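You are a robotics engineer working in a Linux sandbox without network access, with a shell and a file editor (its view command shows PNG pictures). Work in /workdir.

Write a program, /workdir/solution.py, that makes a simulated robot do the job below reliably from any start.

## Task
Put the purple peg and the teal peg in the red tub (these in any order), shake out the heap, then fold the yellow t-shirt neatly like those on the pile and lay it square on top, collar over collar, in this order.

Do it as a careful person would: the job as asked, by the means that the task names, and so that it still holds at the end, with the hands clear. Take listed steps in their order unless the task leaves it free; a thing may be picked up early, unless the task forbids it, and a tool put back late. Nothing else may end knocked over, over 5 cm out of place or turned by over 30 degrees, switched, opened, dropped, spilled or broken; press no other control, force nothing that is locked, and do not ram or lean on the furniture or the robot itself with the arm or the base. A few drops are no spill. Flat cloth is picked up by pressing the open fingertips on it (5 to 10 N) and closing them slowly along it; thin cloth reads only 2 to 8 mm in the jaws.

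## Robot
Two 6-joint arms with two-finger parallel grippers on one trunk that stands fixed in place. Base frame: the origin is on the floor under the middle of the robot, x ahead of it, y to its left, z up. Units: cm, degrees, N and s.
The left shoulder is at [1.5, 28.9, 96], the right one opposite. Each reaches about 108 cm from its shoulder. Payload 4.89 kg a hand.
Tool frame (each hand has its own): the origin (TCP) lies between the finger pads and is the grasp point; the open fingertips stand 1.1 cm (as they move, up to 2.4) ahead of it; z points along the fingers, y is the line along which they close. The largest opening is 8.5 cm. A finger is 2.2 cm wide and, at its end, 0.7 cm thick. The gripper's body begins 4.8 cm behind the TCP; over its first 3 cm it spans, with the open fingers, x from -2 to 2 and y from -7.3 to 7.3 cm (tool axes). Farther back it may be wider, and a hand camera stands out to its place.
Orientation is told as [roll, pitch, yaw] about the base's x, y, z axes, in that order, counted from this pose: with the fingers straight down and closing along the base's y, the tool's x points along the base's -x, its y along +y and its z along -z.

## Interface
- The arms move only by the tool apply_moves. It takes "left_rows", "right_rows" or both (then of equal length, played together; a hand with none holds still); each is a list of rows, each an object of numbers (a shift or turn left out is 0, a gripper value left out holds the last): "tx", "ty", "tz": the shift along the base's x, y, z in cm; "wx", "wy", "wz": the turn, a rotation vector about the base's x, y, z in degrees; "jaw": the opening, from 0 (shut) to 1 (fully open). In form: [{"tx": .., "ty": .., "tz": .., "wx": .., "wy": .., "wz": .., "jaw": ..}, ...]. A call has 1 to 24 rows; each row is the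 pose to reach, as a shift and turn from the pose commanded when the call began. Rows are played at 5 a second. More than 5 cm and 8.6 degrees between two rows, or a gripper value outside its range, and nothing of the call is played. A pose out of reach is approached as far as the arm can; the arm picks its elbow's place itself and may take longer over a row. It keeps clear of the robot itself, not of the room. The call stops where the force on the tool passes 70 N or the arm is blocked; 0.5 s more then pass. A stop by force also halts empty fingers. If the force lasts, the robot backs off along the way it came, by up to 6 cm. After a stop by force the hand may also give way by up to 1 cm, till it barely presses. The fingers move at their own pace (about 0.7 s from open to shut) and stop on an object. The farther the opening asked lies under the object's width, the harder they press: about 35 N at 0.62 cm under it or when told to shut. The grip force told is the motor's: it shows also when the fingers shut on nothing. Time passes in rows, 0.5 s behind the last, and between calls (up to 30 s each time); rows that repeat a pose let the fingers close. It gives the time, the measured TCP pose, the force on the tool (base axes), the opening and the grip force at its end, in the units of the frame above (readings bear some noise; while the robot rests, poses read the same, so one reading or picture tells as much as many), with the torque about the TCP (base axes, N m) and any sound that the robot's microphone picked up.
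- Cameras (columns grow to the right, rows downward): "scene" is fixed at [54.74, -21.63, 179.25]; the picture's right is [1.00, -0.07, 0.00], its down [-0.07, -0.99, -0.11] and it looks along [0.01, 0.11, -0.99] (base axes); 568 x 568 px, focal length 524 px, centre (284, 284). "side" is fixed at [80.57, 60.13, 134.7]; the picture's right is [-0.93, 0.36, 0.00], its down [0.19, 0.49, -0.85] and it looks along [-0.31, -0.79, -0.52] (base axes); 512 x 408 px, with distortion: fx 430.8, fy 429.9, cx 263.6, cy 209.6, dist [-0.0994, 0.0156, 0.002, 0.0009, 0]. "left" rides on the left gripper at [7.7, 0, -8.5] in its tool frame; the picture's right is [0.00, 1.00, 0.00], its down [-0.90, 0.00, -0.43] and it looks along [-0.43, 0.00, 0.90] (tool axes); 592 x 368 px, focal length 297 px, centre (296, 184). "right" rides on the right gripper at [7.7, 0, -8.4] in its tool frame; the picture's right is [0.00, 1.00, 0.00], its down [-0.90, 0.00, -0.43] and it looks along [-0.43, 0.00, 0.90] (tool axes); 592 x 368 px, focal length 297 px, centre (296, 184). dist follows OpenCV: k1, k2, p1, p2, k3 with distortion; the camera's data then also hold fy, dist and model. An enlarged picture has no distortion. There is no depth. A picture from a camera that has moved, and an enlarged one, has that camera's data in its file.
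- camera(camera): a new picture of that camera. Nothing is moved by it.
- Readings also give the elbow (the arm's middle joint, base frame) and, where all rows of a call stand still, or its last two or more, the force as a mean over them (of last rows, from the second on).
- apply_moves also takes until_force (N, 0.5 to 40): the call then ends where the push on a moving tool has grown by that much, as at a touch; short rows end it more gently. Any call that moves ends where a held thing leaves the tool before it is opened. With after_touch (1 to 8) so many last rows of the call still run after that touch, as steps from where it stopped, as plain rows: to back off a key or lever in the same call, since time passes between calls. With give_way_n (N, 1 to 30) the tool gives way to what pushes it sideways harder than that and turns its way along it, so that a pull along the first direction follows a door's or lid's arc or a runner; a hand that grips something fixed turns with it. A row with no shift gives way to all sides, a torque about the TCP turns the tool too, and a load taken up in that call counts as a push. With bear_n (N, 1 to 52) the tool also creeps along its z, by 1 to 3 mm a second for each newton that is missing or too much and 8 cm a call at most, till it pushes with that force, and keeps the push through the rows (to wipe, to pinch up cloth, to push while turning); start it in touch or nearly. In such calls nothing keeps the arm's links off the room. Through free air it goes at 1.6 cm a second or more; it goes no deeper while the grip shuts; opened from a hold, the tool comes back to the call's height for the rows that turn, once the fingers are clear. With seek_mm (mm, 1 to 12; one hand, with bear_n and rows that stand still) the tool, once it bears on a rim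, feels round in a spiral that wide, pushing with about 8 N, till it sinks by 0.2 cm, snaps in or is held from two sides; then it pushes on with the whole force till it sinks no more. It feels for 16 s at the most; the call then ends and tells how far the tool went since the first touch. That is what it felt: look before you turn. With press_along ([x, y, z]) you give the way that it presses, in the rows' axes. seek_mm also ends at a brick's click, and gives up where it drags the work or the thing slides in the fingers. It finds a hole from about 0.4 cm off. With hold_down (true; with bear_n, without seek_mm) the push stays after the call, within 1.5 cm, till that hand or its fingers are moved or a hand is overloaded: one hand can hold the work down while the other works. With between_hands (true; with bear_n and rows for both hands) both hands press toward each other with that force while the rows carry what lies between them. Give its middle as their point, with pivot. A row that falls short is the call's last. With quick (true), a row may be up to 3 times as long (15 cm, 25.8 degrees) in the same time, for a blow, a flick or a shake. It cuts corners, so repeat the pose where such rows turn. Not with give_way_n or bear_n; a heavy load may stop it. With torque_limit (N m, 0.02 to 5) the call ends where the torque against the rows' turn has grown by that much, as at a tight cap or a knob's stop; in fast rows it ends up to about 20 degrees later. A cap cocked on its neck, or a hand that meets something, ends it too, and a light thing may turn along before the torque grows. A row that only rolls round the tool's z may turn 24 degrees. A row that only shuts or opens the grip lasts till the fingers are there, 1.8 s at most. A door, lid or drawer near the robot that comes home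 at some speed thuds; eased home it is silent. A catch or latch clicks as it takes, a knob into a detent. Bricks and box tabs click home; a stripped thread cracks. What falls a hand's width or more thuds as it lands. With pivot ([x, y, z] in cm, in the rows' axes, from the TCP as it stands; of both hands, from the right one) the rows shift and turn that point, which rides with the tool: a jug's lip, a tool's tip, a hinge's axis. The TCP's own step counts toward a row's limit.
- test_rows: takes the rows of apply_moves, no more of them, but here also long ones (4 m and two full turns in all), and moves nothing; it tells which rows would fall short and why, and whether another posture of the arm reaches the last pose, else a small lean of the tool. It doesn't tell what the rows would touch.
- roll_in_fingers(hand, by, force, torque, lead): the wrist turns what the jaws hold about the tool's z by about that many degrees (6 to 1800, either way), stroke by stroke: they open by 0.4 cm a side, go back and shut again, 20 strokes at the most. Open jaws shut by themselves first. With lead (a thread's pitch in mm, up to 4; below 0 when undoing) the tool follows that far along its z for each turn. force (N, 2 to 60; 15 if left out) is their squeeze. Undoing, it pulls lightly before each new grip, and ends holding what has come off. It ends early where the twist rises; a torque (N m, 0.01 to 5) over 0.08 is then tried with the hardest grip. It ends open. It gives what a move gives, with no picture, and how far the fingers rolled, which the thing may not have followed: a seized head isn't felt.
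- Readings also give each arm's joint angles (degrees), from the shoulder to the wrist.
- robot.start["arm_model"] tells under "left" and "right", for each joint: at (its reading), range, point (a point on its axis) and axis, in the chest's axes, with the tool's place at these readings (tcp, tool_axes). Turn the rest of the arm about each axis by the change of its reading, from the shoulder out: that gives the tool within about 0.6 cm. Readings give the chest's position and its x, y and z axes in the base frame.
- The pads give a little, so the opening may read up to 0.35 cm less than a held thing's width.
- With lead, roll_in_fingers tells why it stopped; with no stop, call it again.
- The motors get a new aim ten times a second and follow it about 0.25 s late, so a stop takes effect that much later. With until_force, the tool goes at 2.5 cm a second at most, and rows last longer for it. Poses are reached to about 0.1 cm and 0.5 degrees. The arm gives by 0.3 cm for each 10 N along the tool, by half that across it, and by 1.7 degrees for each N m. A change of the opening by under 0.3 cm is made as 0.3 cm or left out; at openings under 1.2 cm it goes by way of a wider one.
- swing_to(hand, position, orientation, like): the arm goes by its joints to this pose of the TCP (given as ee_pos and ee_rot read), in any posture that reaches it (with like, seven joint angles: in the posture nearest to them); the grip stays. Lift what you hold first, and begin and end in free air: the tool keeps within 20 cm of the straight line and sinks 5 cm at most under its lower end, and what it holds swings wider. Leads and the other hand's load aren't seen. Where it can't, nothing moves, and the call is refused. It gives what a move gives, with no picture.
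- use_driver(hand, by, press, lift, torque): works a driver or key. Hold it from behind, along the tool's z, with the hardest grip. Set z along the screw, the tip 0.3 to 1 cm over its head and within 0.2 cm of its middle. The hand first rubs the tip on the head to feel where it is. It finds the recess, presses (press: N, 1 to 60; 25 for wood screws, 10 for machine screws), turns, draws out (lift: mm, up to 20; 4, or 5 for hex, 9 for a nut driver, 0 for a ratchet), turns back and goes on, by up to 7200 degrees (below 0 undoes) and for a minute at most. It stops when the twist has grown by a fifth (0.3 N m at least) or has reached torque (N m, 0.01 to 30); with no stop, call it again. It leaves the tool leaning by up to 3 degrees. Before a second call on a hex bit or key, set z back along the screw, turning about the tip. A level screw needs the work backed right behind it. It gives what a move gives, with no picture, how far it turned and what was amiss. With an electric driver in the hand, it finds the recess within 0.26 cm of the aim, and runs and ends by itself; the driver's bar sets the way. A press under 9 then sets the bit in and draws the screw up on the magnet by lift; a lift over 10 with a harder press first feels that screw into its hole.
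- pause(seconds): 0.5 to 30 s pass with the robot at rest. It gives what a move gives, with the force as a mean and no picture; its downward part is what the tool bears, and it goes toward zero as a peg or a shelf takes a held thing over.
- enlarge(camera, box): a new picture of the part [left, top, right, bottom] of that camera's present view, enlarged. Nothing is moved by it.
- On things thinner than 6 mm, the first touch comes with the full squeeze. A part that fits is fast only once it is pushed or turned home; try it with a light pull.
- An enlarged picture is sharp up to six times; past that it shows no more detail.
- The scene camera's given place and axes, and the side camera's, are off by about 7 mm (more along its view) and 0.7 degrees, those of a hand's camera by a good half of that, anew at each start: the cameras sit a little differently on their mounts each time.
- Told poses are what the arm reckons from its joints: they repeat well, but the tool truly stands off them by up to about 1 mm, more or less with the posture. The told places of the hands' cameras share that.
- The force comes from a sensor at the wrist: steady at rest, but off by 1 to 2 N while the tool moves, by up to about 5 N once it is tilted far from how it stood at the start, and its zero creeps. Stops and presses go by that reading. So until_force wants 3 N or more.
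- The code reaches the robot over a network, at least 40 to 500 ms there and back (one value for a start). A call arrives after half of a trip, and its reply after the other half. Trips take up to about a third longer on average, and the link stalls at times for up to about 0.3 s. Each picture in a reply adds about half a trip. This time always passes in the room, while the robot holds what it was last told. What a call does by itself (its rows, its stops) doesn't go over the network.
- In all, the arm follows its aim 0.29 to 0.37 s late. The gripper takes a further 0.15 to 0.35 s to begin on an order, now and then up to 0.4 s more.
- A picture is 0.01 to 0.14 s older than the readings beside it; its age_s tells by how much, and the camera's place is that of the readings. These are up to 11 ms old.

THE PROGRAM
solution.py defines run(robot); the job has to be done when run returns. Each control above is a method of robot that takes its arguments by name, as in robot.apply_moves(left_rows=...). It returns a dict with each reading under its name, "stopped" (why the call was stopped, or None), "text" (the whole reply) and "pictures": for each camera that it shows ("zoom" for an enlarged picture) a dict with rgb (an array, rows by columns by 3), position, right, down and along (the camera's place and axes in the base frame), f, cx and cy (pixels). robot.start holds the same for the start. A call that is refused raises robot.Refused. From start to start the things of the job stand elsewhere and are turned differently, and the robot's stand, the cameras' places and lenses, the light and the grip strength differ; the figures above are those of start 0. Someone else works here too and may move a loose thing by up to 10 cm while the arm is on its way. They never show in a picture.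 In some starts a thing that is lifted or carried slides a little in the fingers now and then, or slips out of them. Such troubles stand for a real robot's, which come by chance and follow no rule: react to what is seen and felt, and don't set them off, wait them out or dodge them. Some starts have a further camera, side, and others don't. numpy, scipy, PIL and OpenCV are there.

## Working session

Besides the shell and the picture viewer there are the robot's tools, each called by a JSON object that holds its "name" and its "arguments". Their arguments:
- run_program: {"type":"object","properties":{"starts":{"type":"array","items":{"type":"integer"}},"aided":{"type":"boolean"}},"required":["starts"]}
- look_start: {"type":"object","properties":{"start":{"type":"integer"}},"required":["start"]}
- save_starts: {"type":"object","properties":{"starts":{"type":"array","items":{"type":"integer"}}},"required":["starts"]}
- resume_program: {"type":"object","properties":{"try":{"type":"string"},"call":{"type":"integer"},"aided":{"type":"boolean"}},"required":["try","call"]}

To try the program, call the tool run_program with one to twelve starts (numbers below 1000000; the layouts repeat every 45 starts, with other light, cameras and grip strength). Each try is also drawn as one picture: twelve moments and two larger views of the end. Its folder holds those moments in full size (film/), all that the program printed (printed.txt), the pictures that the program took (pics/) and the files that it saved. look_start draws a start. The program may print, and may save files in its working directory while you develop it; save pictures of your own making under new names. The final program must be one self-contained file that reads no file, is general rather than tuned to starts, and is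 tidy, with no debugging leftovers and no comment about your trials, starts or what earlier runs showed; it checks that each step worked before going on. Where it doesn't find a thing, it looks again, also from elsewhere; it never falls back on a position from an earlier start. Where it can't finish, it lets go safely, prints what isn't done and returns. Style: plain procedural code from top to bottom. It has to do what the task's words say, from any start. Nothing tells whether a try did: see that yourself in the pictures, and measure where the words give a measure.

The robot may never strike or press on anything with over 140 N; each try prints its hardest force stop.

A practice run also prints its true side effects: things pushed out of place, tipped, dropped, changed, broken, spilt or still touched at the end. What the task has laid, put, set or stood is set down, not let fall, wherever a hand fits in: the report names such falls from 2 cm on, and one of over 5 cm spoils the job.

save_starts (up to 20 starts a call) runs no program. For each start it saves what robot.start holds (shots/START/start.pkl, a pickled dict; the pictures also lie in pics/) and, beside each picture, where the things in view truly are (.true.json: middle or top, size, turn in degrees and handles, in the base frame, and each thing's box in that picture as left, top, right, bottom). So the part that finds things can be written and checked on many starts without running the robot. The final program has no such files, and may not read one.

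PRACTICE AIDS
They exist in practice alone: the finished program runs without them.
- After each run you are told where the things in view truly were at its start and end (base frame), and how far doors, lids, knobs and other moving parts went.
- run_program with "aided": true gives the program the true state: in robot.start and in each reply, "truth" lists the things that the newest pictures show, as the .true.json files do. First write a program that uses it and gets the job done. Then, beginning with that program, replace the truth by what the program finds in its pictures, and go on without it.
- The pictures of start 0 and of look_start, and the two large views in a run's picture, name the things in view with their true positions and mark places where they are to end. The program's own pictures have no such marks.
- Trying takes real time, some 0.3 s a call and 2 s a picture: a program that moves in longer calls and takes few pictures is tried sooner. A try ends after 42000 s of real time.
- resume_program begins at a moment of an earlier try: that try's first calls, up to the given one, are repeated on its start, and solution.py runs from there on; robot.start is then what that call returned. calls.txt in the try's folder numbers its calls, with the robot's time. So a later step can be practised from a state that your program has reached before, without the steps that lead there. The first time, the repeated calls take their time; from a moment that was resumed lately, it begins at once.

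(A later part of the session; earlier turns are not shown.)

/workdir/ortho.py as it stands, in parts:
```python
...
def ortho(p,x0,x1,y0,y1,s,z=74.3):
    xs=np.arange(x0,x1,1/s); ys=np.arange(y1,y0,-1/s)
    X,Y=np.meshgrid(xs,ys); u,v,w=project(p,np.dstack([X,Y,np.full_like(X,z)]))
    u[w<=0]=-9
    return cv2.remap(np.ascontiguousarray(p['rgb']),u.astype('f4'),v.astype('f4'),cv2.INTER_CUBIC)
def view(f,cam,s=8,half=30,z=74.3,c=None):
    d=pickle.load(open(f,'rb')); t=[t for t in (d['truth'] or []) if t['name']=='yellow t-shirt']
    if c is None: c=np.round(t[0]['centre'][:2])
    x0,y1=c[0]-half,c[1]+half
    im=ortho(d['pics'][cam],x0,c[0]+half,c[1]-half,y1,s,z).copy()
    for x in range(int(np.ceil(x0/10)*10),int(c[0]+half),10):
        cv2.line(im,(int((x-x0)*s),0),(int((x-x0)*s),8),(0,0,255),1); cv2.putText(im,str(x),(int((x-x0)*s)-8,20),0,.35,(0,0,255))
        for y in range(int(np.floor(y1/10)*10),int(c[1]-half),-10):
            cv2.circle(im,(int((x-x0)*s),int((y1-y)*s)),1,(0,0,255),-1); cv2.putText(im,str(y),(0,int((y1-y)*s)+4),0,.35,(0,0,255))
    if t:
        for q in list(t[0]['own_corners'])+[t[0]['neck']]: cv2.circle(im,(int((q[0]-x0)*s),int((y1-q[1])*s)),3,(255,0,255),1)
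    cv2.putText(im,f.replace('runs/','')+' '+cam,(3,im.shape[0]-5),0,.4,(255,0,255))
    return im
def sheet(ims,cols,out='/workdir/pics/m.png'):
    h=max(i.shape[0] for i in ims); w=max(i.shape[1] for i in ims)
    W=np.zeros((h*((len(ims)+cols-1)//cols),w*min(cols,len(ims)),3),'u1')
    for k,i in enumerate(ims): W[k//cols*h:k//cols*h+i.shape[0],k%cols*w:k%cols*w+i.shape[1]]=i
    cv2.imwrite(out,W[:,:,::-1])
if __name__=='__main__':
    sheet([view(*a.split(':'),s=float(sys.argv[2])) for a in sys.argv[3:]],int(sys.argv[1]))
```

{"name": "run_program", "arguments": {"starts": [7,14,0,16,9,4,17,19,10,3,1,8], "aided": true}}

```text
start 7: the program ran to its end; ended at 229 s after 147 calls; force stops 0; side effects: line pile was pushed out of place; picture: runs/008_start7/film.png
truly, at the start (base frame, cm): purple peg middle [64.5, -25.1, 74.8], turned -31.0 degrees; red tub top [43.5, -5.2, 74.4], turned 140.0 degrees; teal peg middle [76.5, -29.4, 74.8], turned -81.0 degrees; yellow t-shirt middle [73.8, -4.1, 77.2], its own corners (two of the hem, then the upper outer ends) [[68.6, -10.0, 74.1], [73.0, -4.3, 74.1], [84.2, -7.5, 74.1], [64.5, -2.5, 74.1]], the middle of its top edge [81.3, 0.3, 74.5], 20% lying open; small washing basket middle [65.8, 26.3, 78.2], turned -150.0 degrees; red tub middle [43.5, -5.2, 75.5], turned -40.0 degrees
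truly, at the end (base frame, cm): purple peg middle [46.0, -5.0, 75.2], turned -43.0 degrees; red tub top [43.6, -5.2, 74.4], turned 140.0 degrees; teal peg middle [41.3, -5.1, 75.2], turned -41.0 degrees; yellow t-shirt middle [89.4, -46.7, 79.9], its own corners (two of the hem, then the upper outer ends) [[92.9, -36.1, 78.3], [95.4, -40.7, 79.3], [92.6, -47.2, 80.8], [90.6, -48.8, 79.1]], the middle of its top edge [96.2, -38.9, 81.0], 23% lying open; folded blue t-shirt middle [91.4, -45.9, 77.1], turned -46.0 degrees; folded green t-shirt middle [92.0, -45.0, 75.0], turned -49.0 degrees; small washing basket middle [65.8, 26.3, 78.2], turned -150.0 degrees

start 14: the program ran to its end; ended at 216 s after 121 calls; force stops 0; side effects: none; picture: runs/008_start14/film.png
truly, at the start (base frame, cm): purple peg middle [68.8, -22.0, 74.8], turned 38.0 degrees; red tub top [43.7, 4.9, 74.4], turned 164.0 degrees; teal peg middle [81.5, -34.7, 74.8], turned -82.0 degrees; yellow t-shirt middle [77.3, -0.5, 77.2], its own corners (two of the hem, then the upper outer ends) [[72.1, -6.5, 74.1], [76.5, -0.7, 74.1], [87.8, -4.0, 74.1], [68.0, 1.0, 74.1]], the middle of its top edge [84.9, 3.8, 74.5], 20% lying open; red tub middle [43.7, 4.9, 75.5], turned -16.0 degrees; small washing basket middle [72.7, 33.4, 78.2], turned -148.0 degrees
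truly, at the end (base frame, cm): purple peg middle [46.6, 5.8, 75.2], turned -15.0 degrees; red tub top [43.4, 5.6, 74.4], turned 165.0 degrees; teal peg middle [45.6, 2.5, 75.2], turned -15.0 degrees; yellow t-shirt middle [75.3, -3.1, 74.8], its own corners (two of the hem, then the upper outer ends) [[52.8, -7.7, 76.5], [53.7, -1.2, 75.7], [84.7, 1.6, 76.0], [83.1, -4.7, 76.7]], the middle of its top edge [94.9, -2.3, 74.2], 50% lying open; red tub middle [43.4, 5.6, 75.5], turned -15.0 degrees; small washing basket middle [72.7, 33.4, 78.2], turned -148.0 degrees
Not done: fold the t-shirt, lay it on the pile (the cloth is not in the fingers).

start 0: the program ran to its end; ended at 154 s after 108 calls; force stops 0; side effects: none; picture: runs/008_start0/film.png
truly, at the start (base frame, cm): purple peg middle [68.5, -25.4, 74.8], turned 7.0 degrees; red tub top [46.1, 0.0, 74.4], turned 158.0 degrees; teal peg middle [85.9, -29.9, 74.8], turned -168.0 degrees; yellow t-shirt middle [80.9, -4.1, 77.2], its own corners (two of the hem, then the upper outer ends) [[75.6, -10.0, 74.1], [80.1, -4.3, 74.1], [91.3, -7.5, 74.1], [71.6, -2.5, 74.1]], the middle of its top edge [88.4, 0.3, 74.5], 20% lying open; small washing basket middle [70.2, 26.7, 78.2], turned -132.0 degrees; red tub middle [46.1, 0.0, 75.5], turned -22.0 degrees
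truly, at the end (base frame, cm): purple peg middle [48.2, 0.6, 75.2], turned -27.0 degrees; red tub top [46.0, -0.3, 74.4], turned 159.0 degrees; teal peg middle [43.5, -1.3, 75.2], turned 160.0 degrees; yellow t-shirt middle [78.8, -7.0, 74.8], its own corners (two of the hem, then the upper outer ends) [[56.2, -11.7, 75.1], [57.1, -4.7, 76.0], [87.5, -2.6, 75.4], [87.7, -8.8, 75.9]], the middle of its top edge [98.4, -6.5, 74.2], 50% lying open; red tub middle [46.0, -0.3, 75.5], turned -21.0 degrees; small washing basket middle [70.2, 26.7, 78.2], turned -132.0 degrees
Not done: fold the t-shirt, lay it on the pile (a hand fell short of its goal).

start 16: the program ran to its end; ended at 167 s after 111 calls; force stops 0; side effects: none; picture: runs/008_start16/film.png
truly, at the start (base frame, cm): purple peg middle [71.6, -30.7, 74.8], turned 36.0 degrees; red tub top [50.5, -0.7, 74.4], turned 99.0 degrees; teal peg middle [83.6, -38.2, 74.8], turned 142.0 degrees; yellow t-shirt middle [77.3, -7.6, 77.2], its own corners (two of the hem, then the upper outer ends) [[72.1, -13.5, 74.1], [76.5, -7.8, 74.1], [87.8, -11.1, 74.1], [68.0, -6.1, 74.1]], the middle of its top edge [84.9, -3.3, 74.5], 20% lying open; small washing basket middle [65.8, 21.2, 78.2], turned -130.0 degrees; red tub middle [50.5, -0.7, 75.5], turned -81.0 degrees
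truly, at the end (base frame, cm): purple peg middle [56.5, -2.2, 75.2], turned -93.0 degrees; red tub top [53.3, -0.3, 74.4], turned 90.0 degrees; teal peg middle [55.4, 2.3, 75.2], turned 77.0 degrees; yellow t-shirt middle [78.0, -12.3, 74.9], its own corners (two of the hem, then the upper outer ends) [[58.1, -13.4, 75.9], [59.0, -7.0, 77.5], [91.5, -6.7, 76.3], [85.7, -23.6, 74.7]], the middle of its top edge [97.4, -13.4, 74.2], 49% lying open; red tub middle [53.3, -0.3, 75.5], turned -90.0 degrees; small washing basket middle [66.1, 23.2, 78.2], turned -132.0 degrees
Not done: fold the t-shirt, lay it on the pile (stopped in row 1 (left hand): the held thing left the tool; the commanded pose is now the measured one).

start 9: the program ran to its end; ended at 295 s after 162 calls; force stops 0; side effects: line pile was pushed out of place; peg tub was pushed out of place; picture: runs/008_start9/film.png
truly, at the start (base frame, cm): purple peg middle [63.3, -27.7, 74.8], turned -121.0 degrees; red tub top [45.4, -1.8, 74.4], turned 169.0 degrees; teal peg middle [77.2, -33.4, 74.8], turned 112.0 degrees; yellow t-shirt middle [74.7, -5.8, 77.2], its own corners (two of the hem, then the upper outer ends) [[79.9, 0.1, 74.1], [75.5, -5.6, 74.1], [64.3, -2.4, 74.1], [84.0, -7.4, 74.1]], the middle of its top edge [67.2, -10.2, 74.5], 21% lying open; red tub middle [45.4, -1.8, 75.5], turned -11.0 degrees; small washing basket middle [66.4, 27.8, 78.2], turned -137.0 degrees
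truly, at the end (base frame, cm): purple peg middle [65.1, 2.1, 74.8], turned 58.0 degrees; red tub top [95.9, -3.2, 74.4], turned -76.0 degrees; teal peg middle [67.6, 2.0, 74.8], turned 61.0 degrees; yellow t-shirt middle [97.3, -36.9, 78.2], its own corners (two of the hem, then the upper outer ends) [[94.3, -34.0, 77.5], [85.2, -49.5, 79.0], [103.7, -33.2, 78.9], [100.8, -21.7, 74.7]], the middle of its top edge [96.0, -21.3, 75.4], 30% lying open; folded blue t-shirt middle [94.9, -46.9, 77.1], turned -55.0 degrees; folded green t-shirt middle [95.9, -46.3, 75.0], turned -57.0 degrees; small washing basket middle [66.4, 27.8, 78.2], turned -137.0 degrees

start 4: the program ran to its end; ended at 183 s after 120 calls; force stops 0; side effects: none; picture: runs/008_start4/film.png
truly, at the start (base frame, cm): purple peg middle [64.0, -32.4, 74.8], turned -104.0 degrees; red tub top [43.8, -0.8, 74.4], turned 138.0 degrees; teal peg middle [77.9, -44.2, 74.8], turned 47.0 degrees; yellow t-shirt middle [74.7, -12.9, 77.2], its own corners (two of the hem, then the upper outer ends) [[79.9, -7.0, 74.1], [75.5, -12.7, 74.1], [64.3, -9.4, 74.1], [84.0, -14.5, 74.1]], the middle of its top edge [67.2, -17.2, 74.5], 21% lying open; small washing basket middle [65.1, 21.1, 78.2], turned -134.0 degrees; red tub middle [43.8, -0.8, 75.5], turned -42.0 degrees
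truly, at the end (base frame, cm): purple peg middle [50.0, 0.8, 75.2], turned 127.0 degrees; red tub top [46.9, 0.3, 74.4], turned 137.0 degrees; teal peg middle [47.8, -1.5, 75.2], turned -45.0 degrees; yellow t-shirt middle [81.5, -13.6, 75.5], its own corners (two of the hem, then the upper outer ends) [[91.1, -17.2, 77.4], [70.0, -20.7, 75.3], [86.5, -12.5, 75.0], [84.6, -17.8, 75.1]], the middle of its top edge [95.2, -10.8, 74.4], 30% lying open; folded blue t-shirt middle [99.0, -55.6, 77.1], turned -57.0 degrees; folded green t-shirt middle [99.7, -55.0, 75.0], turned -60.0 degrees; small washing basket middle [64.2, 21.8, 78.2], turned -138.0 degrees
Not done: fold the t-shirt, lay it on the pile (the cloth is not in the fingers).

start 17: the program ran to its end; ended at 170 s after 121 calls; force stops 0; side effects: peg tub was pushed out of place; picture: runs/008_start17/film.png
truly, at the start (base frame, cm): purple peg middle [65.5, -29.8, 74.8], turned -54.0 degrees; red tub top [39.8, 1.1, 74.4], turned 141.0 degrees; teal peg middle [74.8, -29.1, 74.8], turned -88.0 degrees; yellow t-shirt middle [74.7, -5.8, 77.2], its own corners (two of the hem, then the upper outer ends) [[79.9, 0.1, 74.1], [75.5, -5.6, 74.1], [64.3, -2.4, 74.1], [84.0, -7.4, 74.1]], the middle of its top edge [67.2, -10.2, 74.5], 21% lying open; small washing basket middle [67.7, 27.4, 78.2], turned -123.0 degrees; red tub middle [39.8, 1.1, 75.5], turned -39.0 degrees; folded blue t-shirt middle [97.6, -45.6, 77.1], turned -33.0 degrees; folded green t-shirt middle [97.5, -44.0, 75.0], turned -36.0 degrees
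truly, at the end (base frame, cm): purple peg middle [80.7, 2.9, 76.3], turned -55.0 degrees; red tub top [77.1, 1.9, 75.7], turned 127.0 degrees; teal peg middle [76.3, 2.5, 76.4], turned -49.0 degrees; yellow t-shirt middle [77.8, -6.7, 75.2], its own corners (two of the hem, then the upper outer ends) [[87.0, -9.1, 74.8], [87.5, -4.5, 76.0], [78.4, -11.3, 75.7], [81.9, -4.2, 74.8]], the middle of its top edge [89.7, -5.0, 74.2], 27% lying open; red tub middle [77.1, 2.1, 76.8], turned -53.0 degrees; small washing basket middle [67.7, 27.4, 78.2], turned -123.0 degrees; folded blue t-shirt middle [97.6, -45.6, 77.1], turned -33.0 degrees; folded green t-shirt middle [97.5, -44.0, 75.0], turned -36.0 degrees
Not done: fold the t-shirt, lay it on the pile (stopped in row 1 (left hand): the held thing left the tool; the commanded pose is now the measured one).

start 19: the program ran to its end; ended at 190 s after 127 calls; force stops 0; side effects: none; picture: runs/008_start19/film.png
truly, at the start (base frame, cm): purple peg middle [64.4, -28.0, 74.8], turned 173.0 degrees; red tub top [43.2, -3.8, 74.4], turned 128.0 degrees; teal peg middle [79.3, -36.1, 74.8], turned 69.0 degrees; yellow t-shirt middle [74.7, -5.8, 77.2], its own corners (two of the hem, then the upper outer ends) [[79.9, 0.1, 74.1], [75.5, -5.6, 74.1], [64.3, -2.4, 74.1], [84.0, -7.4, 74.1]], the middle of its top edge [67.2, -10.2, 74.5], 21% lying open; red tub middle [43.2, -3.8, 75.5], turned -52.0 degrees; folded blue t-shirt middle [96.4, -47.1, 77.1], turned -47.0 degrees; folded green t-shirt middle [97.1, -46.3, 75.0], turned -49.0 degrees
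truly, at the end (base frame, cm): purple peg middle [46.2, -3.8, 75.2], turned 124.0 degrees; teal peg middle [41.4, -3.1, 75.2], turned -51.0 degrees; yellow t-shirt middle [82.5, -5.6, 75.4], its own corners (two of the hem, then the upper outer ends) [[93.8, -7.3, 75.1], [91.7, -3.3, 75.7], [81.8, -10.5, 74.9], [83.8, -1.9, 75.1]], the middle of its top edge [93.4, -5.0, 74.2], 25% lying open; red tub middle [43.6, -3.6, 75.5], turned -52.0 degrees; small washing basket middle [66.7, 26.2, 78.2], turned -124.0 degrees
Not done: lay it on the pile (stopped in row 3 (right hand): the arm was blocked (forearm on something outside); the commanded pose is now the measured one).

start 10: the program ran to its end; ended at 133 s after 85 calls; force stops 0; side effects: none; picture: runs/008_start10/film.png
truly, at the start (base frame, cm): purple peg middle [78.0, -19.0, 74.8], turned -123.0 degrees; red tub top [59.4, 10.1, 74.4], turned 156.0 degrees; teal peg middle [88.2, -19.8, 74.8], turned 51.0 degrees; yellow t-shirt middle [85.3, 4.8, 77.2], its own corners (two of the hem, then the upper outer ends) [[90.5, 10.7, 74.1], [86.1, 5.0, 74.1], [74.9, 8.2, 74.1], [94.6, 3.2, 74.1]], the middle of its top edge [77.8, 0.4, 74.5], 21% lying open; red tub middle [59.4, 10.1, 75.5], turned -24.0 degrees; small washing basket middle [77.0, 36.1, 78.2], turned -147.0 degrees
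truly, at the end (base frame, cm): purple peg middle [61.9, 6.6, 75.2], turned 131.0 degrees; red tub top [59.3, 9.2, 74.4], turned 159.0 degrees; teal peg middle [57.1, 6.6, 75.2], turned -21.0 degrees; yellow t-shirt middle [92.3, -15.0, 75.9], its own corners (two of the hem, then the upper outer ends) [[68.0, -16.4, 76.4], [93.3, -20.0, 78.6], [89.7, -9.5, 74.4], [98.0, -24.6, 74.4]], the middle of its top edge [108.2, -11.6, 76.5], 31% lying open; folded blue t-shirt middle [110.0, -31.4, 77.1], turned -33.0 degrees; folded green t-shirt middle [109.8, -29.8, 75.0], turned -35.0 degrees; red tub middle [59.3, 9.2, 75.5], turned -21.0 degrees
Not done: fold the t-shirt, lay it on the pile (a hand fell short of its goal).

start 3: the program ran to its end; ended at 198 s after 118 calls; force stops 0; side effects: none; picture: runs/008_start3/film.png
truly, at the start (base frame, cm): purple peg middle [72.6, -30.4, 74.8], turned -32.0 degrees; red tub top [52.5, 0.8, 74.4], turned 107.0 degrees; teal peg middle [88.3, -33.4, 74.8], turned 13.0 degrees; yellow t-shirt middle [84.4, -7.6, 77.2], its own corners (two of the hem, then the upper outer ends) [[79.2, -13.5, 74.1], [83.6, -7.8, 74.1], [94.8, -11.1, 74.1], [75.1, -6.1, 74.1]], the middle of its top edge [91.9, -3.3, 74.5], 20% lying open; red tub middle [52.5, 0.8, 75.5], turned -73.0 degrees; small washing basket middle [73.9, 23.7, 78.2], turned -135.0 degrees
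truly, at the end (base frame, cm): purple peg middle [54.7, -1.7, 75.2], turned -67.0 degrees; red tub top [52.2, -1.0, 74.4], turned 118.0 degrees; teal peg middle [50.0, -0.1, 75.2], turned -63.0 degrees; yellow t-shirt middle [87.0, -13.6, 75.4], its own corners (two of the hem, then the upper outer ends) [[95.9, -18.1, 78.1], [82.1, -20.2, 78.5], [92.4, -5.8, 75.8], [89.0, -23.3, 75.3]], the middle of its top edge [99.9, -12.1, 74.2], 29% lying open; folded blue t-shirt middle [108.3, -49.7, 77.1], turned -54.0 degrees; folded green t-shirt middle [109.3, -49.3, 75.0], turned -56.0 degrees; small washing basket middle [73.9, 23.7, 78.2], turned -135.0 degrees
Not done: fold the t-shirt, lay it on the pile (the cloth is not in the fingers).

start 1: the program ran to its end; ended at 238 s after 149 calls; force stops 0; side effects: none; picture: runs/008_start1/film.png
truly, at the start (base frame, cm): purple peg middle [66.5, -20.6, 74.8], turned 116.0 degrees; red tub top [46.7, 1.6, 74.4], turned 137.0 degrees; teal peg middle [81.9, -29.9, 74.8], turned -75.0 degrees; yellow t-shirt middle [78.2, -2.3, 77.2], its own corners (two of the hem, then the upper outer ends) [[83.5, 3.6, 74.1], [79.0, -2.1, 74.1], [67.8, 1.2, 74.1], [87.5, -3.8, 74.1]], the middle of its top edge [70.7, -6.6, 74.5], 21% lying open; small washing basket middle [70.2, 28.9, 78.2], turned -121.0 degrees; red tub middle [46.7, 1.6, 75.5], turned -43.0 degrees
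truly, at the end (base frame, cm): purple peg middle [49.9, 2.7, 75.2], turned 133.0 degrees; red tub top [47.2, 1.9, 74.4], turned 139.0 degrees; teal peg middle [45.0, 2.7, 75.2], turned -41.0 degrees; yellow t-shirt middle [100.1, -45.3, 80.4], its own corners (two of the hem, then the upper outer ends) [[104.2, -35.9, 78.3], [103.9, -43.5, 78.3], [99.8, -45.1, 80.7], [96.8, -35.0, 78.3]], the middle of its top edge [107.5, -41.3, 80.6], 24% lying open; folded blue t-shirt middle [100.0, -44.5, 77.1], turned -46.0 degrees; folded green t-shirt middle [100.6, -43.6, 75.0], turned -48.0 degrees; small washing basket middle [70.3, 29.1, 78.2], turned -121.0 degrees

start 8: the program ran to its end; ended at 284 s after 161 calls; force stops 0; side effects: line pile was pushed out of place; picture: runs/008_start8/film.png
truly, at the start (base frame, cm): purple peg middle [68.4, -29.6, 74.8], turned -144.0 degrees; red tub top [42.4, -1.0, 74.4], turned 130.0 degrees; teal peg middle [82.3, -36.5, 74.8], turned -79.0 degrees; yellow t-shirt middle [78.2, -9.4, 77.2], its own corners (two of the hem, then the upper outer ends) [[83.5, -3.4, 74.1], [79.0, -9.2, 74.1], [67.8, -5.9, 74.1], [87.5, -10.9, 74.1]], the middle of its top edge [70.7, -13.7, 74.5], 21% lying open; red tub middle [42.4, -1.0, 75.5], turned -50.0 degrees; small washing basket middle [70.2, 24.9, 78.2], turned -137.0 degrees
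truly, at the end (base frame, cm): purple peg middle [44.3, -0.9, 75.2], turned 125.0 degrees; red tub top [42.2, -1.1, 74.4], turned 130.0 degrees; teal peg middle [39.7, -0.6, 75.2], turned -50.0 degrees; yellow t-shirt middle [92.7, -51.7, 80.4], its own corners (two of the hem, then the upper outer ends) [[95.6, -43.4, 80.6], [98.8, -49.4, 79.2], [93.4, -49.4, 82.3], [95.3, -50.5, 82.1]], the middle of its top edge [100.0, -45.4, 78.4], 23% lying open; folded blue t-shirt middle [94.3, -51.3, 77.1], turned -45.0 degrees; folded green t-shirt middle [94.9, -50.2, 75.0], turned -47.0 degrees; small washing basket middle [70.2, 24.9, 78.2], turned -137.0 degrees
```

```bash
cd /workdir; cat > view.py <<'E'
"""view.py cols px/cm half tag[,tag] run start[,start] [cam index]: top views of the snapshots"""
import pickle,sys,glob,cv2,numpy as np
from ortho import ortho,sheet
def top(f,s,half,k=-1,c=None,z=None):
    d=pickle.load(open(f,'rb')); t=(d['truth'] or {}).get('yellow t-shirt'); tag=f.split('_')[-1][:-4]
    m=None if d['mask'] is None else np.unpackbits(d['mask']).reshape(480,600)
    if tag in('laid','pile'): c=d['pile']['middle']; z=79.5 if tag=='laid' else 78
    if c is None: c=np.argwhere(m).mean(0)/4+[20,-85] if m is not None else t['centre'][:2]
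    c=np.round(c); x0,y1=c[0]-half,c[1]+half
    im=ortho(d['pics'][k][1],x0,c[0]+half,c[1]-half,y1,s,z or 74.6).copy(); px=lambda q:(int((q[0]-x0)*s),int((y1-q[1])*s))
    for x in range(int(np.ceil(x0/10)*10),int(c[0]+half),10):
        cv2.putText(im,str(x),(int((x-x0)*s)-8,10),0,.33,(0,0,255))
        for y in range(int(np.floor(y1/10)*10),int(c[1]-half),-10):
            cv2.circle(im,px((x,y)),1,(0,0,255),-1); cv2.putText(im,str(y),(0,int((y1-y)*s)+4),0,.33,(0,0,255))
    if t:
        for q in list(t['own_corners'])+[t['neck']]: cv2.circle(im,px(q),2,(255,0,255),1)
    cv2.putText(im,f.split('start')[-1][:-4],(3,im.shape[0]-5),0,.42,(200,0,200))
    return im
def files(tags,run,starts): return [f for n in starts.split(',') for f in sorted(glob.glob(f'/workdir/runs/{run}_start{n}/*.pkl')) if f.split('_')[-1][:-4] in tags.split(',')]
if __name__=='__main__':
    cols,s,half,tags,run,starts=sys.argv[1:7]; k=int(sys.argv[7]) if len(sys.argv)>7 else -1
    if half=='raw':
        ims=[]
        for f in files(tags,run,starts):
            ps=pickle.load(open(f,'rb'))['pics']
            for c,p,_ in (ps if len(sys.argv)<8 else [ps[k]]):
                im=cv2.resize(p['rgb'],None,fx=float(s),fy=float(s),interpolation=cv2.INTER_AREA); cv2.putText(im,f.split('start')[-1][:-4]+' '+c,(3,12),0,.42,(255,0,255)); ims.append(im)
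        sheet(ims,int(cols))
    else: sheet([top(f,float(s),float(half),k) for f in files(tags,run,starts)],int(cols))
E
python3 view.py 6 4.6 28 lay1,lay2 008 7,14,0,16,9,4,17,19,10,3,1,8; for n in 7 14 0 16 9 4 17 19 10 3 1 8; do echo $n $(grep -E '^(table by|MISHAP|pile)' runs/008_start$n/log.txt | cut -c1-70) $(grep -oE 'real [0-9]+' runs/008_start$n/log.txt | tail -1); done
```

```text
7 table by sight 75.6 table by touch 73.98 [ 58.2 -15. ] pile [ 95.3 -41.9] 45 21.39 17.68 3.031 real 5077
14 table by sight 72.91 table by touch 73.98 [ 63.2 -11.8] pile [102.3 -44.8] 25.02 20.66 17.14 3.455 pile [102.3 -44.8] 25.02 20.63 16.95 3.786 real 4159
0 table by sight 74.98 table by touch 73.98 [ 62.8 -11. ] pile [100.9 -44.5] 53.97 20.73 17.09 4.302 real 2938
16 table by sight 76.39 table by touch 73.94 [ 59. -14.8] pile [ 98.8 -51.9] 52.43 21.02 17.21 4.372 real 3400
9 table by sight 75.06 table by touch 74.03 [ 56.5 -13. ] MISHAP the peg is not in the fingers pile [ 99.3 -42.9] 39.81 21.93 17.89 3.262 real 5599
4 table by sight 74.91 table by touch 74.03 [ 54.5 -12.8] pile [ 98.7 -56. ] 33.69 20.87 17.06 3.698 real 3662
17 table by sight 75.89 table by touch 73.98 [ 58.2 -15.5] pile [ 97.8 -45.9] 57.99 21.28 17.36 3.426 real 3393
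19 table by sight 74.72 table by touch 74.01 [ 58.2 -14.8] pile [ 96.3 -47.4] 45 21.04 16.97 3.791 real 3589
10 table by sight 73.77 table by touch 73.96 [65.8 -9.5] pile [109.9 -32.2] 58.57 21.31 17.33 3.534 pile [110. -32.1] 58.57 21.47 17.42 3.5 real 2313
3 table by sight 73.58 table by touch 74 [ 64.8 -10. ] pile [108.3 -50.2] 38.66 21.47 17.53 2.513 pile [108. -50.3] 37.57 21.02 17.3 3 real 4009
1 table by sight 76.64 table by touch 73.98 [60. -9.] pile [ 99.6 -44.2] 45 19.98 16.62 5.273 real 4683
8 table by sight 74.99 table by touch 74.01 [ 58.8 -12. ] MISHAP stopped in row 11 (right hand): the held thing left the tool; t pile [ 98.5 -46.9] 47.49 21.53 17.75 3 real 5436
```

View /workdir/pics/m.png

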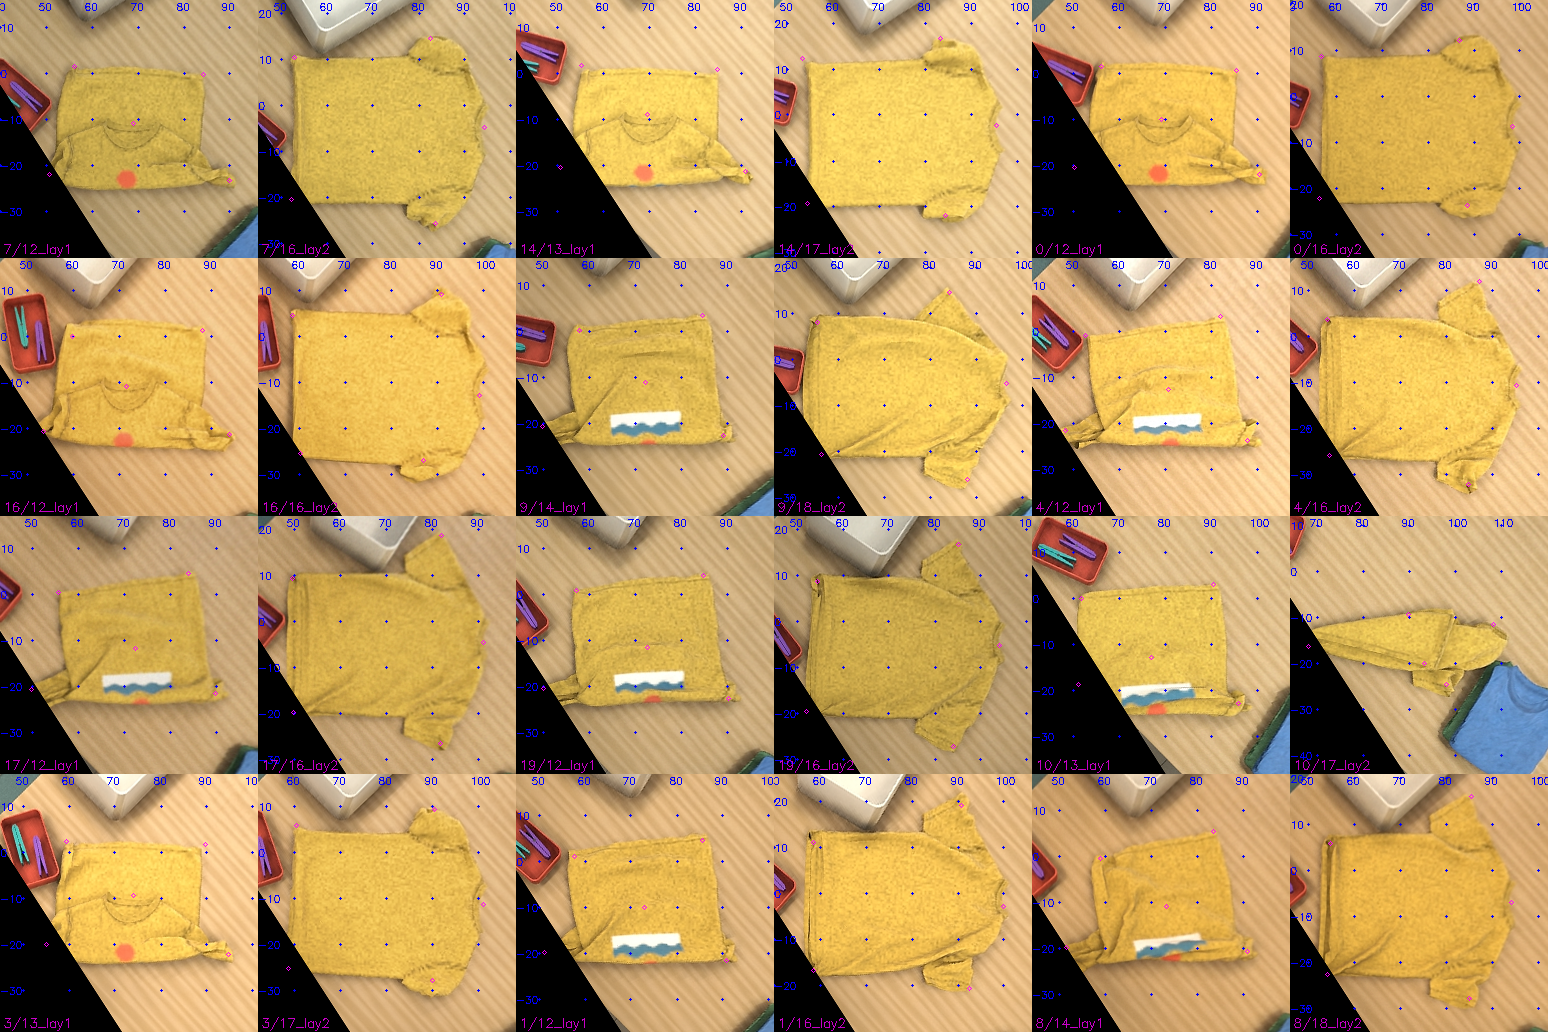

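```bash
cd /workdir; python3 view.py 7 4.6 24 side1,strip,bundle,laid 008 7,14,0,16,9,4,17,19,3,1,8
```

```text
(no output)
```

View /workdir/pics/m.png

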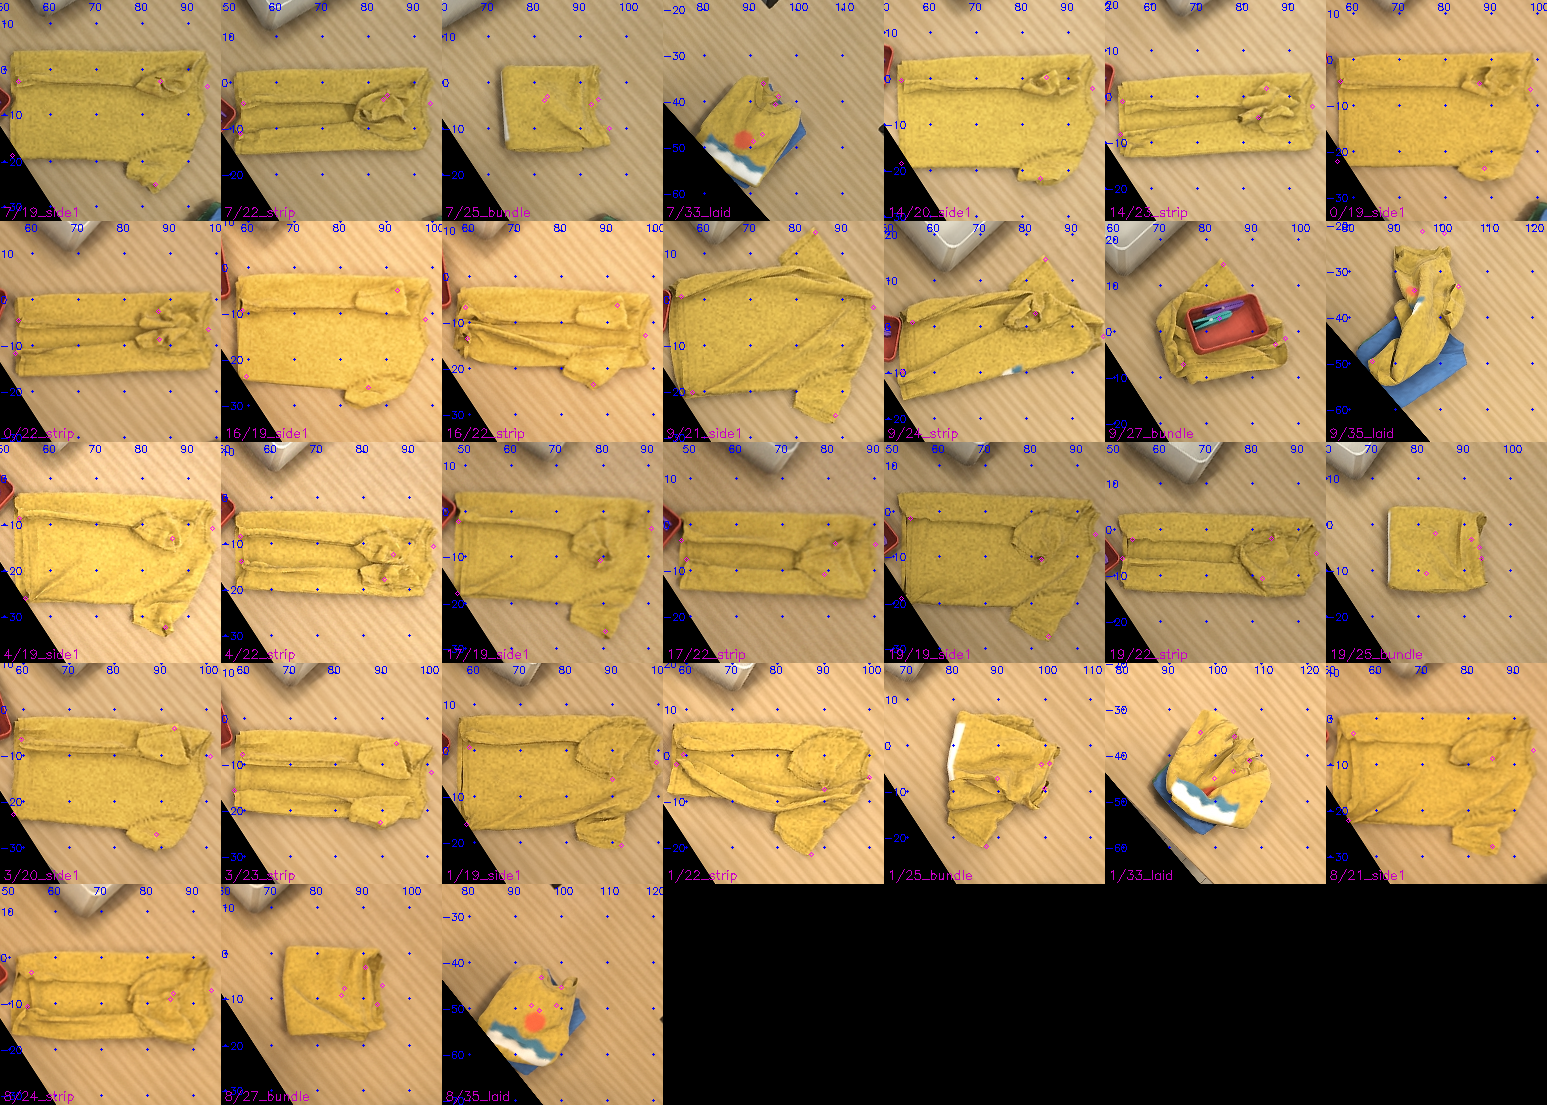

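```bash
cd /workdir; cut1(){ sed -E 's/<(put_pegs_in_tub|stack_shirt|spread_shirt)//; s/ +/ /g; s/\[ /[/g' | cut -c1-$1; }; echo 7; sed -n '/^bundle/,$p' runs/008_start7/log.txt | sed -E 's/\| \[[^|]*\|/|/' | cut1 250; echo 19; tail -n 8 runs/008_start19/log.txt | cut1 330; echo 10; sed -n '/^hem/,/^frame/p' runs/008_start10/log.txt | cut1 260 | head -14; python3 view.py 5 0.6 raw liftedF,overF,downF 008 7,8,1 0
```

```text
7
bundle {middle:[84.5 -5.8] axis:<1.3> length:22.24 width:18.07}
TRUTH bundle {centre:[82.9 -5.5 75.4] top_z:78.1 own_corners:[[96.4 -10 74.2] [94.1 -3.6 74.2] [83 -2.9 75.4] [82.2 -3.9 76.2]] lies_open:0.27 neck:[92.4 -4.8 74.2]}
 . travel<lift_folded n12 clk 193.2 real 3905 | [75.7 -5.9 76.6 96.4 10. 0.9] F[0.9 0.2 0.4] w6.05 
 . lift_folded n3 clk 195.4 real 3973 | [75.7 -5.9 74.1 96.4 10. 1. ] F[0.2 0. 2.9] w6.05 
 . lift_folded n1 clk 196.3 real 4006 | [76.7 -5.8 74.1 96.4 10. 1. ] F[-0.6 0.5 2.8] w6.05 
 . lift_folded n7 clk 198.7 real 4113 | [75.9 -5.9 74.7 96.2 10.6 1.3] F[3.1 -0.1 9.5] w0.93 
 . lift_folded n1 clk 199.6 real 4162 | [75.9 -5.9 74.7 96.2 10.6 1.3] F[2.8 0.5 9.7] w0.93 
TRUTH scoopH {centre:[81.5 -5.5 75.3] top_z:78.1 own_corners:[[94.9 -10.1 74.2] [92.1 -3.8 74.2] [81.4 -3.1 75.3] [80.4 -4.1 75.9]] lies_open:0.24 neck:[91 -4.8 74.2]}
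 . lift_folded n11 clk 202.8 real 4300 | [83.7 -5.1 102.9 96.2 5. 0. ] F[0.1 0.5 -0.4] w0.83 
TRUTH liftedH {centre:[84.3 -5.3 97.2] top_z:106.4 own_corners:[[86.4 -12.4 85.1] [86.4 -4.7 86.6] [84.5 -2.7 96.7] [85.3 -3.5 98.4]] lies_open:0.1 neck:[81.3 -6 86.8]}
TRUTH liftedF {centre:[84.6 -5.3 97.2] top_z:106.4 own_corners:[[87.3 -12.3 85.2] [87.2 -4.6 86.7] [84.8 -2.7 96.7] [85.5 -3.5 98.5]] lies_open:0.11 neck:[82.1 -6 86.7]}
stack goals [18.6 18.6 13.8 8.7 4.8 2.5]
 . lay_on_pile n24 clk 209 real 4559 | [99.7 -34.1 101.6 -44.8 28.7 27.3] F[0.9 0.4 0.8] w0.64 
 . lay_on_pile n1 clk 210.8 real 4622 | [100.9 -36.3 101.6 -44.7 31.6 31.9] F[0.6 1. 0.2] w0.61 
TRUTH overH {centre:[100.8 -35.8 94.9] top_z:104 own_corners:[[97.1 -32.4 81.7] [100.1 -35.9 84] [103 -36.5 94.3] [102 -37 96.2]] lies_open:0.1 neck:[102.8 -31.7 85.6]}
TRUTH overF {centre:[100.7 -35.8 94.9] top_z:104 own_corners:[[97.1 -32.2 81.8] [100 -36 84] [103 -36.5 94.3] [102 -37 96.2]] lies_open:0.1 neck:[102.8 -31.9 85.6]}
 . lay_on_pile n19 clk 216 real 4832 | [89.8 -47.4 78.7 -44.3 32.6 32.7] F[3.8 5.5 15.3] w0.77 
TRUTH downH {centre:[93.5 -42.7 79.8] top_z:83.3 own_corners:[[96.9 -32.1 78.4] [99.1 -36.7 79.5] [96.3 -43.2 80.7] [94.6 -44.8 78.9]] lies_open:0.22 neck:[100.1 -35.4 81.5]}
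TRUTH downF {centre:[93.5 -42.7 79.8] top_z:83.3 own_corners:[[96.9 -32.1 78.4] [99.1 -36.7 79.5] [96.3 -43.2 80.7] [94.6 -44.8 78.9]] lies_open:0.22 neck:[100.1 -35.4 81.5]}
 . lay_on_pile n1 clk 218.3 real 4937 | [89.7 -47.7 78.6 -44.9 32.1 31.8] F[2.4 0.4 4.2] w3.04 
 . lay_on_pile n9 clk 221.6 real 5043 | [84. -53.3 86.4 -45. 31.9 31.8] F[0.8 1.1 1.1] w2.94 
 . travel<pile_pictures n7 clk 224.7 real 5059 | [88.5 -35.7 104.4 -41.7 6.8 -5.9] F[0.5 -0.1 0.4] w8.51 
 . travel<pile_pictures n11 clk 228.6 real 5077 | [88.5 -48.2 104.3 42.2 6.7 5.9] F[0.5 0.3 0.7] w8.51 
collar detail 0.0224 0.0389
laid [89.8 -45.2] -125 19.37 16.63 6.477
TRUTH laid {centre:[89.4 -46.7 79.9] top_z:82.7 own_corners:[[92.9 -36.1 78.3] [95.4 -40.7 79.3] [92.6 -47.2 80.8] [90.6 -48.8 79.1]] lies_open:0.23 neck:[96.2 -38.9 81]}
19
 . travel<look n10 clk 181.8 real 3542 | [71.4 1.9 114.4 -33.1 7.5 -4.9] F[0.9 0.2 -0.1] w8.52 | [71.6 -13.6 114.4 32.9 7.6 5.3] F[-0.2 -0.3 0.8] w8.52 
bundle {middle:[84. -5.5] axis:<180.0> length:20.5 width:18}
TRUTH bundle {centre:[82.5 -5.6 75.4] top_z:77.9 own_corners:[[93.8 -7.3 75.1] [91.7 -3.3 75.7] [81.8 -10.5 74.9] [83.8 -1.9 75.1]] lies_open:0.25 neck:[93.4 -5 74.2]}
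 . travel<lift_folded n13 clk 186.3 real 3562 | [52. 36.2 112. -0.1 0.1 0.2] F[0.4 0.3 -0.7] w8.52 | [73.9 -5.2 79.2 90.4 59.7 0.8] F[2. -0.9 1.5] w5.00 
 . lift_folded n3 clk 188.5 real 3580 | [52. 36.2 112. -0.1 0.1 0.2] F[0. 0.1 -0.1] w8.52 | [74.1 -5. 79.2 90.3 60.5 1. ] F[2.6 -0.3 1.7] w5.00 stopped in row 3 (right hand): the arm was blocked (forearm on something outside); the commanded pose is now the measured one [the right forearm leant on something, up to 75 N hardest pr
TROUBLE stopped in row 3 (right hand): the arm was blocked (forearm on something outside); the commanded pose is now the measured one
TRUTH troubleF {centre:[82.5 -5.6 75.4] top_z:77.9 own_corners:[[93.8 -7.3 75.1] [91.7 -3.3 75.7] [81.8 -10.5 74.9] [83.8 -1.9 75.1]] lies_open:0.25 neck:[93.4 -5 74.2]}
 . let_go<run n3 clk 190.1 real 3589 | [52. 36.2 112. -0.1 0.1 0.2] F[0.8 0.1 0.2] w8.52 | [74.1 -5. 89. 90.3 60.5 1. ] F[2.5 -0.6 1.8] w5.00 [hardest press of base, trunk or arm so far: 73 N stops so far: 1]
10
hem [[63. 1.] [91.3 3. ]] True
 . travel<pinch n13 clk 102.6 real 1523 | [64.7 0.5 76.7 3.9 3.9 0.4] F[-0.6 2.2 13.1] w4.37 | [90.2 2.3 76.3 3.9 12.3 0.6] F[0.9 0.2 0.5] w4.25 
 . pinch<shake_by_hem n3 clk 104.5 real 1564 | [64.6 0.4 74.1 4.1 4. -0. ] F[0.3 -1.3 9.4] w4.75 | [90.2 2.2 74.2 3.9 12.4 0.5] F[0.9 0. 3.3] w4.25 
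 . pinch<shake_by_hem n1 clk 106.2 real 1626 | [64.6 0.4 74.2 3.7 3.8 -0.4] F[1.3 -1. 6. ] w3.00 | [90.2 2.3 74.4 3.8 12.2 0.6] F[0.2 -0.5 2.8] w0.29 
TRUTH pinchH {centre:[77.7 -14.6 74.1] top_z:78.3 own_corners:[[91.9 2.5 74.1] [61.5 0.9 74.2] [61.1 -18.7 62.9] [95.9 -22.6 75.7]] lies_open:0.6 neck:[77 -12.5 74.4]}
 . hang_and_shake<shake_by_hem n19 clk 110.9 real 1819 | [78.8 11.7 116.4 -94. 14.8 -9.6] F[-0.1 -0.3 0.6] w3.00 | [77.1 -12.9 116.4 -93.9 15. 4.7] F[1.4 0.3 -1.7] w0.29 
 . hang_and_shake<shake_by_hem n8 {until_force:3} clk 113.2 real 1901 | [79.1 15.3 116.4 -93.9 14.9 -9.6] F[0.3 -0.1 0.5] w3.00 | [76.9 -16.6 116.5 -93.8 15. 4.8] F[1.3 0.1 -1.4] w0.29 
 . hang_and_shake<shake_by_hem n10 {quick:True} clk 116.3 real 1999 | [79.1 15.4 116.4 -94. 14.8 -9.8] F[0.3 -0.3 0.4] w3.00 | [76.9 -16.6 116.5 -93.8 15. 4.8] F[0.8 -0.6 -1.6] w0.29 
TRUTH hangF {centre:[76.3 -14.3 90.6] top_z:118.7 own_corners:[[77 -18.5 115.8] [82.1 -18.5 91.8] [66.2 -12.7 74.1] [75.8 -22.4 86.1]] lies_open:0.12 neck:[82.4 -9.9 74.6]}
 . shake_by_hem n5 clk 118.3 real 2061 | [79.1 15.4 115.9 -94.2 54.6 -11. ] F[-0.1 -0.2 1.4] w3.00 | [76.9 -16.5 115.9 -93.9 44.9 9. ] F[1.9 0. -0.5] w0.29 
swing {left:[105. 13.6 119. -94. 55. -11. 0. ] right:[102.8 -18.3 119. -94. 45. 9. 0. ]} {left:[71.1 15.5 75.3 -94. 40. 3.6 0. ] right:[68.9 -15.5 75.3 -94. 30. 3.6 0. ]} [[0. 0. 0. 0. 0. 0. 0. 0. 0. 0. 0. 0. 0. 0.] [0. 0. 0. 0. 0. 0. 0. 0. 0. 0. 0. 0. 0. 0.]]
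 . shake_by_hem n14 {quick:True} clk 122 real 2184 | [71. 15.4 75.2 -94. 39.9 3.9] F[0.4 -0.7 0.6] w3.00 | [68.9 -15.5 75.3 -93.8 30. 3.6] F[1.1 0.2 -1. ] w0.29 
 . release<shake_by_hem n1 clk 123.4 real 2241 | [71.1 15.4 75.2 -94. 39.9 3.9] F[1.2 -0.6 2.7] w3.55 | [68.9 -15.5 75.3 -93.9 29.9 3.7] F[0.7 0. -0.8] w3.48 
 . release<shake_by_hem n3 clk 124.7 real 2278 | [69.1 15.5 80.2 -94.1 39.6 3.7] F[0.3 -0.6 0.2] w3.55 | [66.9 -15.4 80.2 -93.9 29.9 3.7] F[1.2 0. -0.8] w3.48 
```

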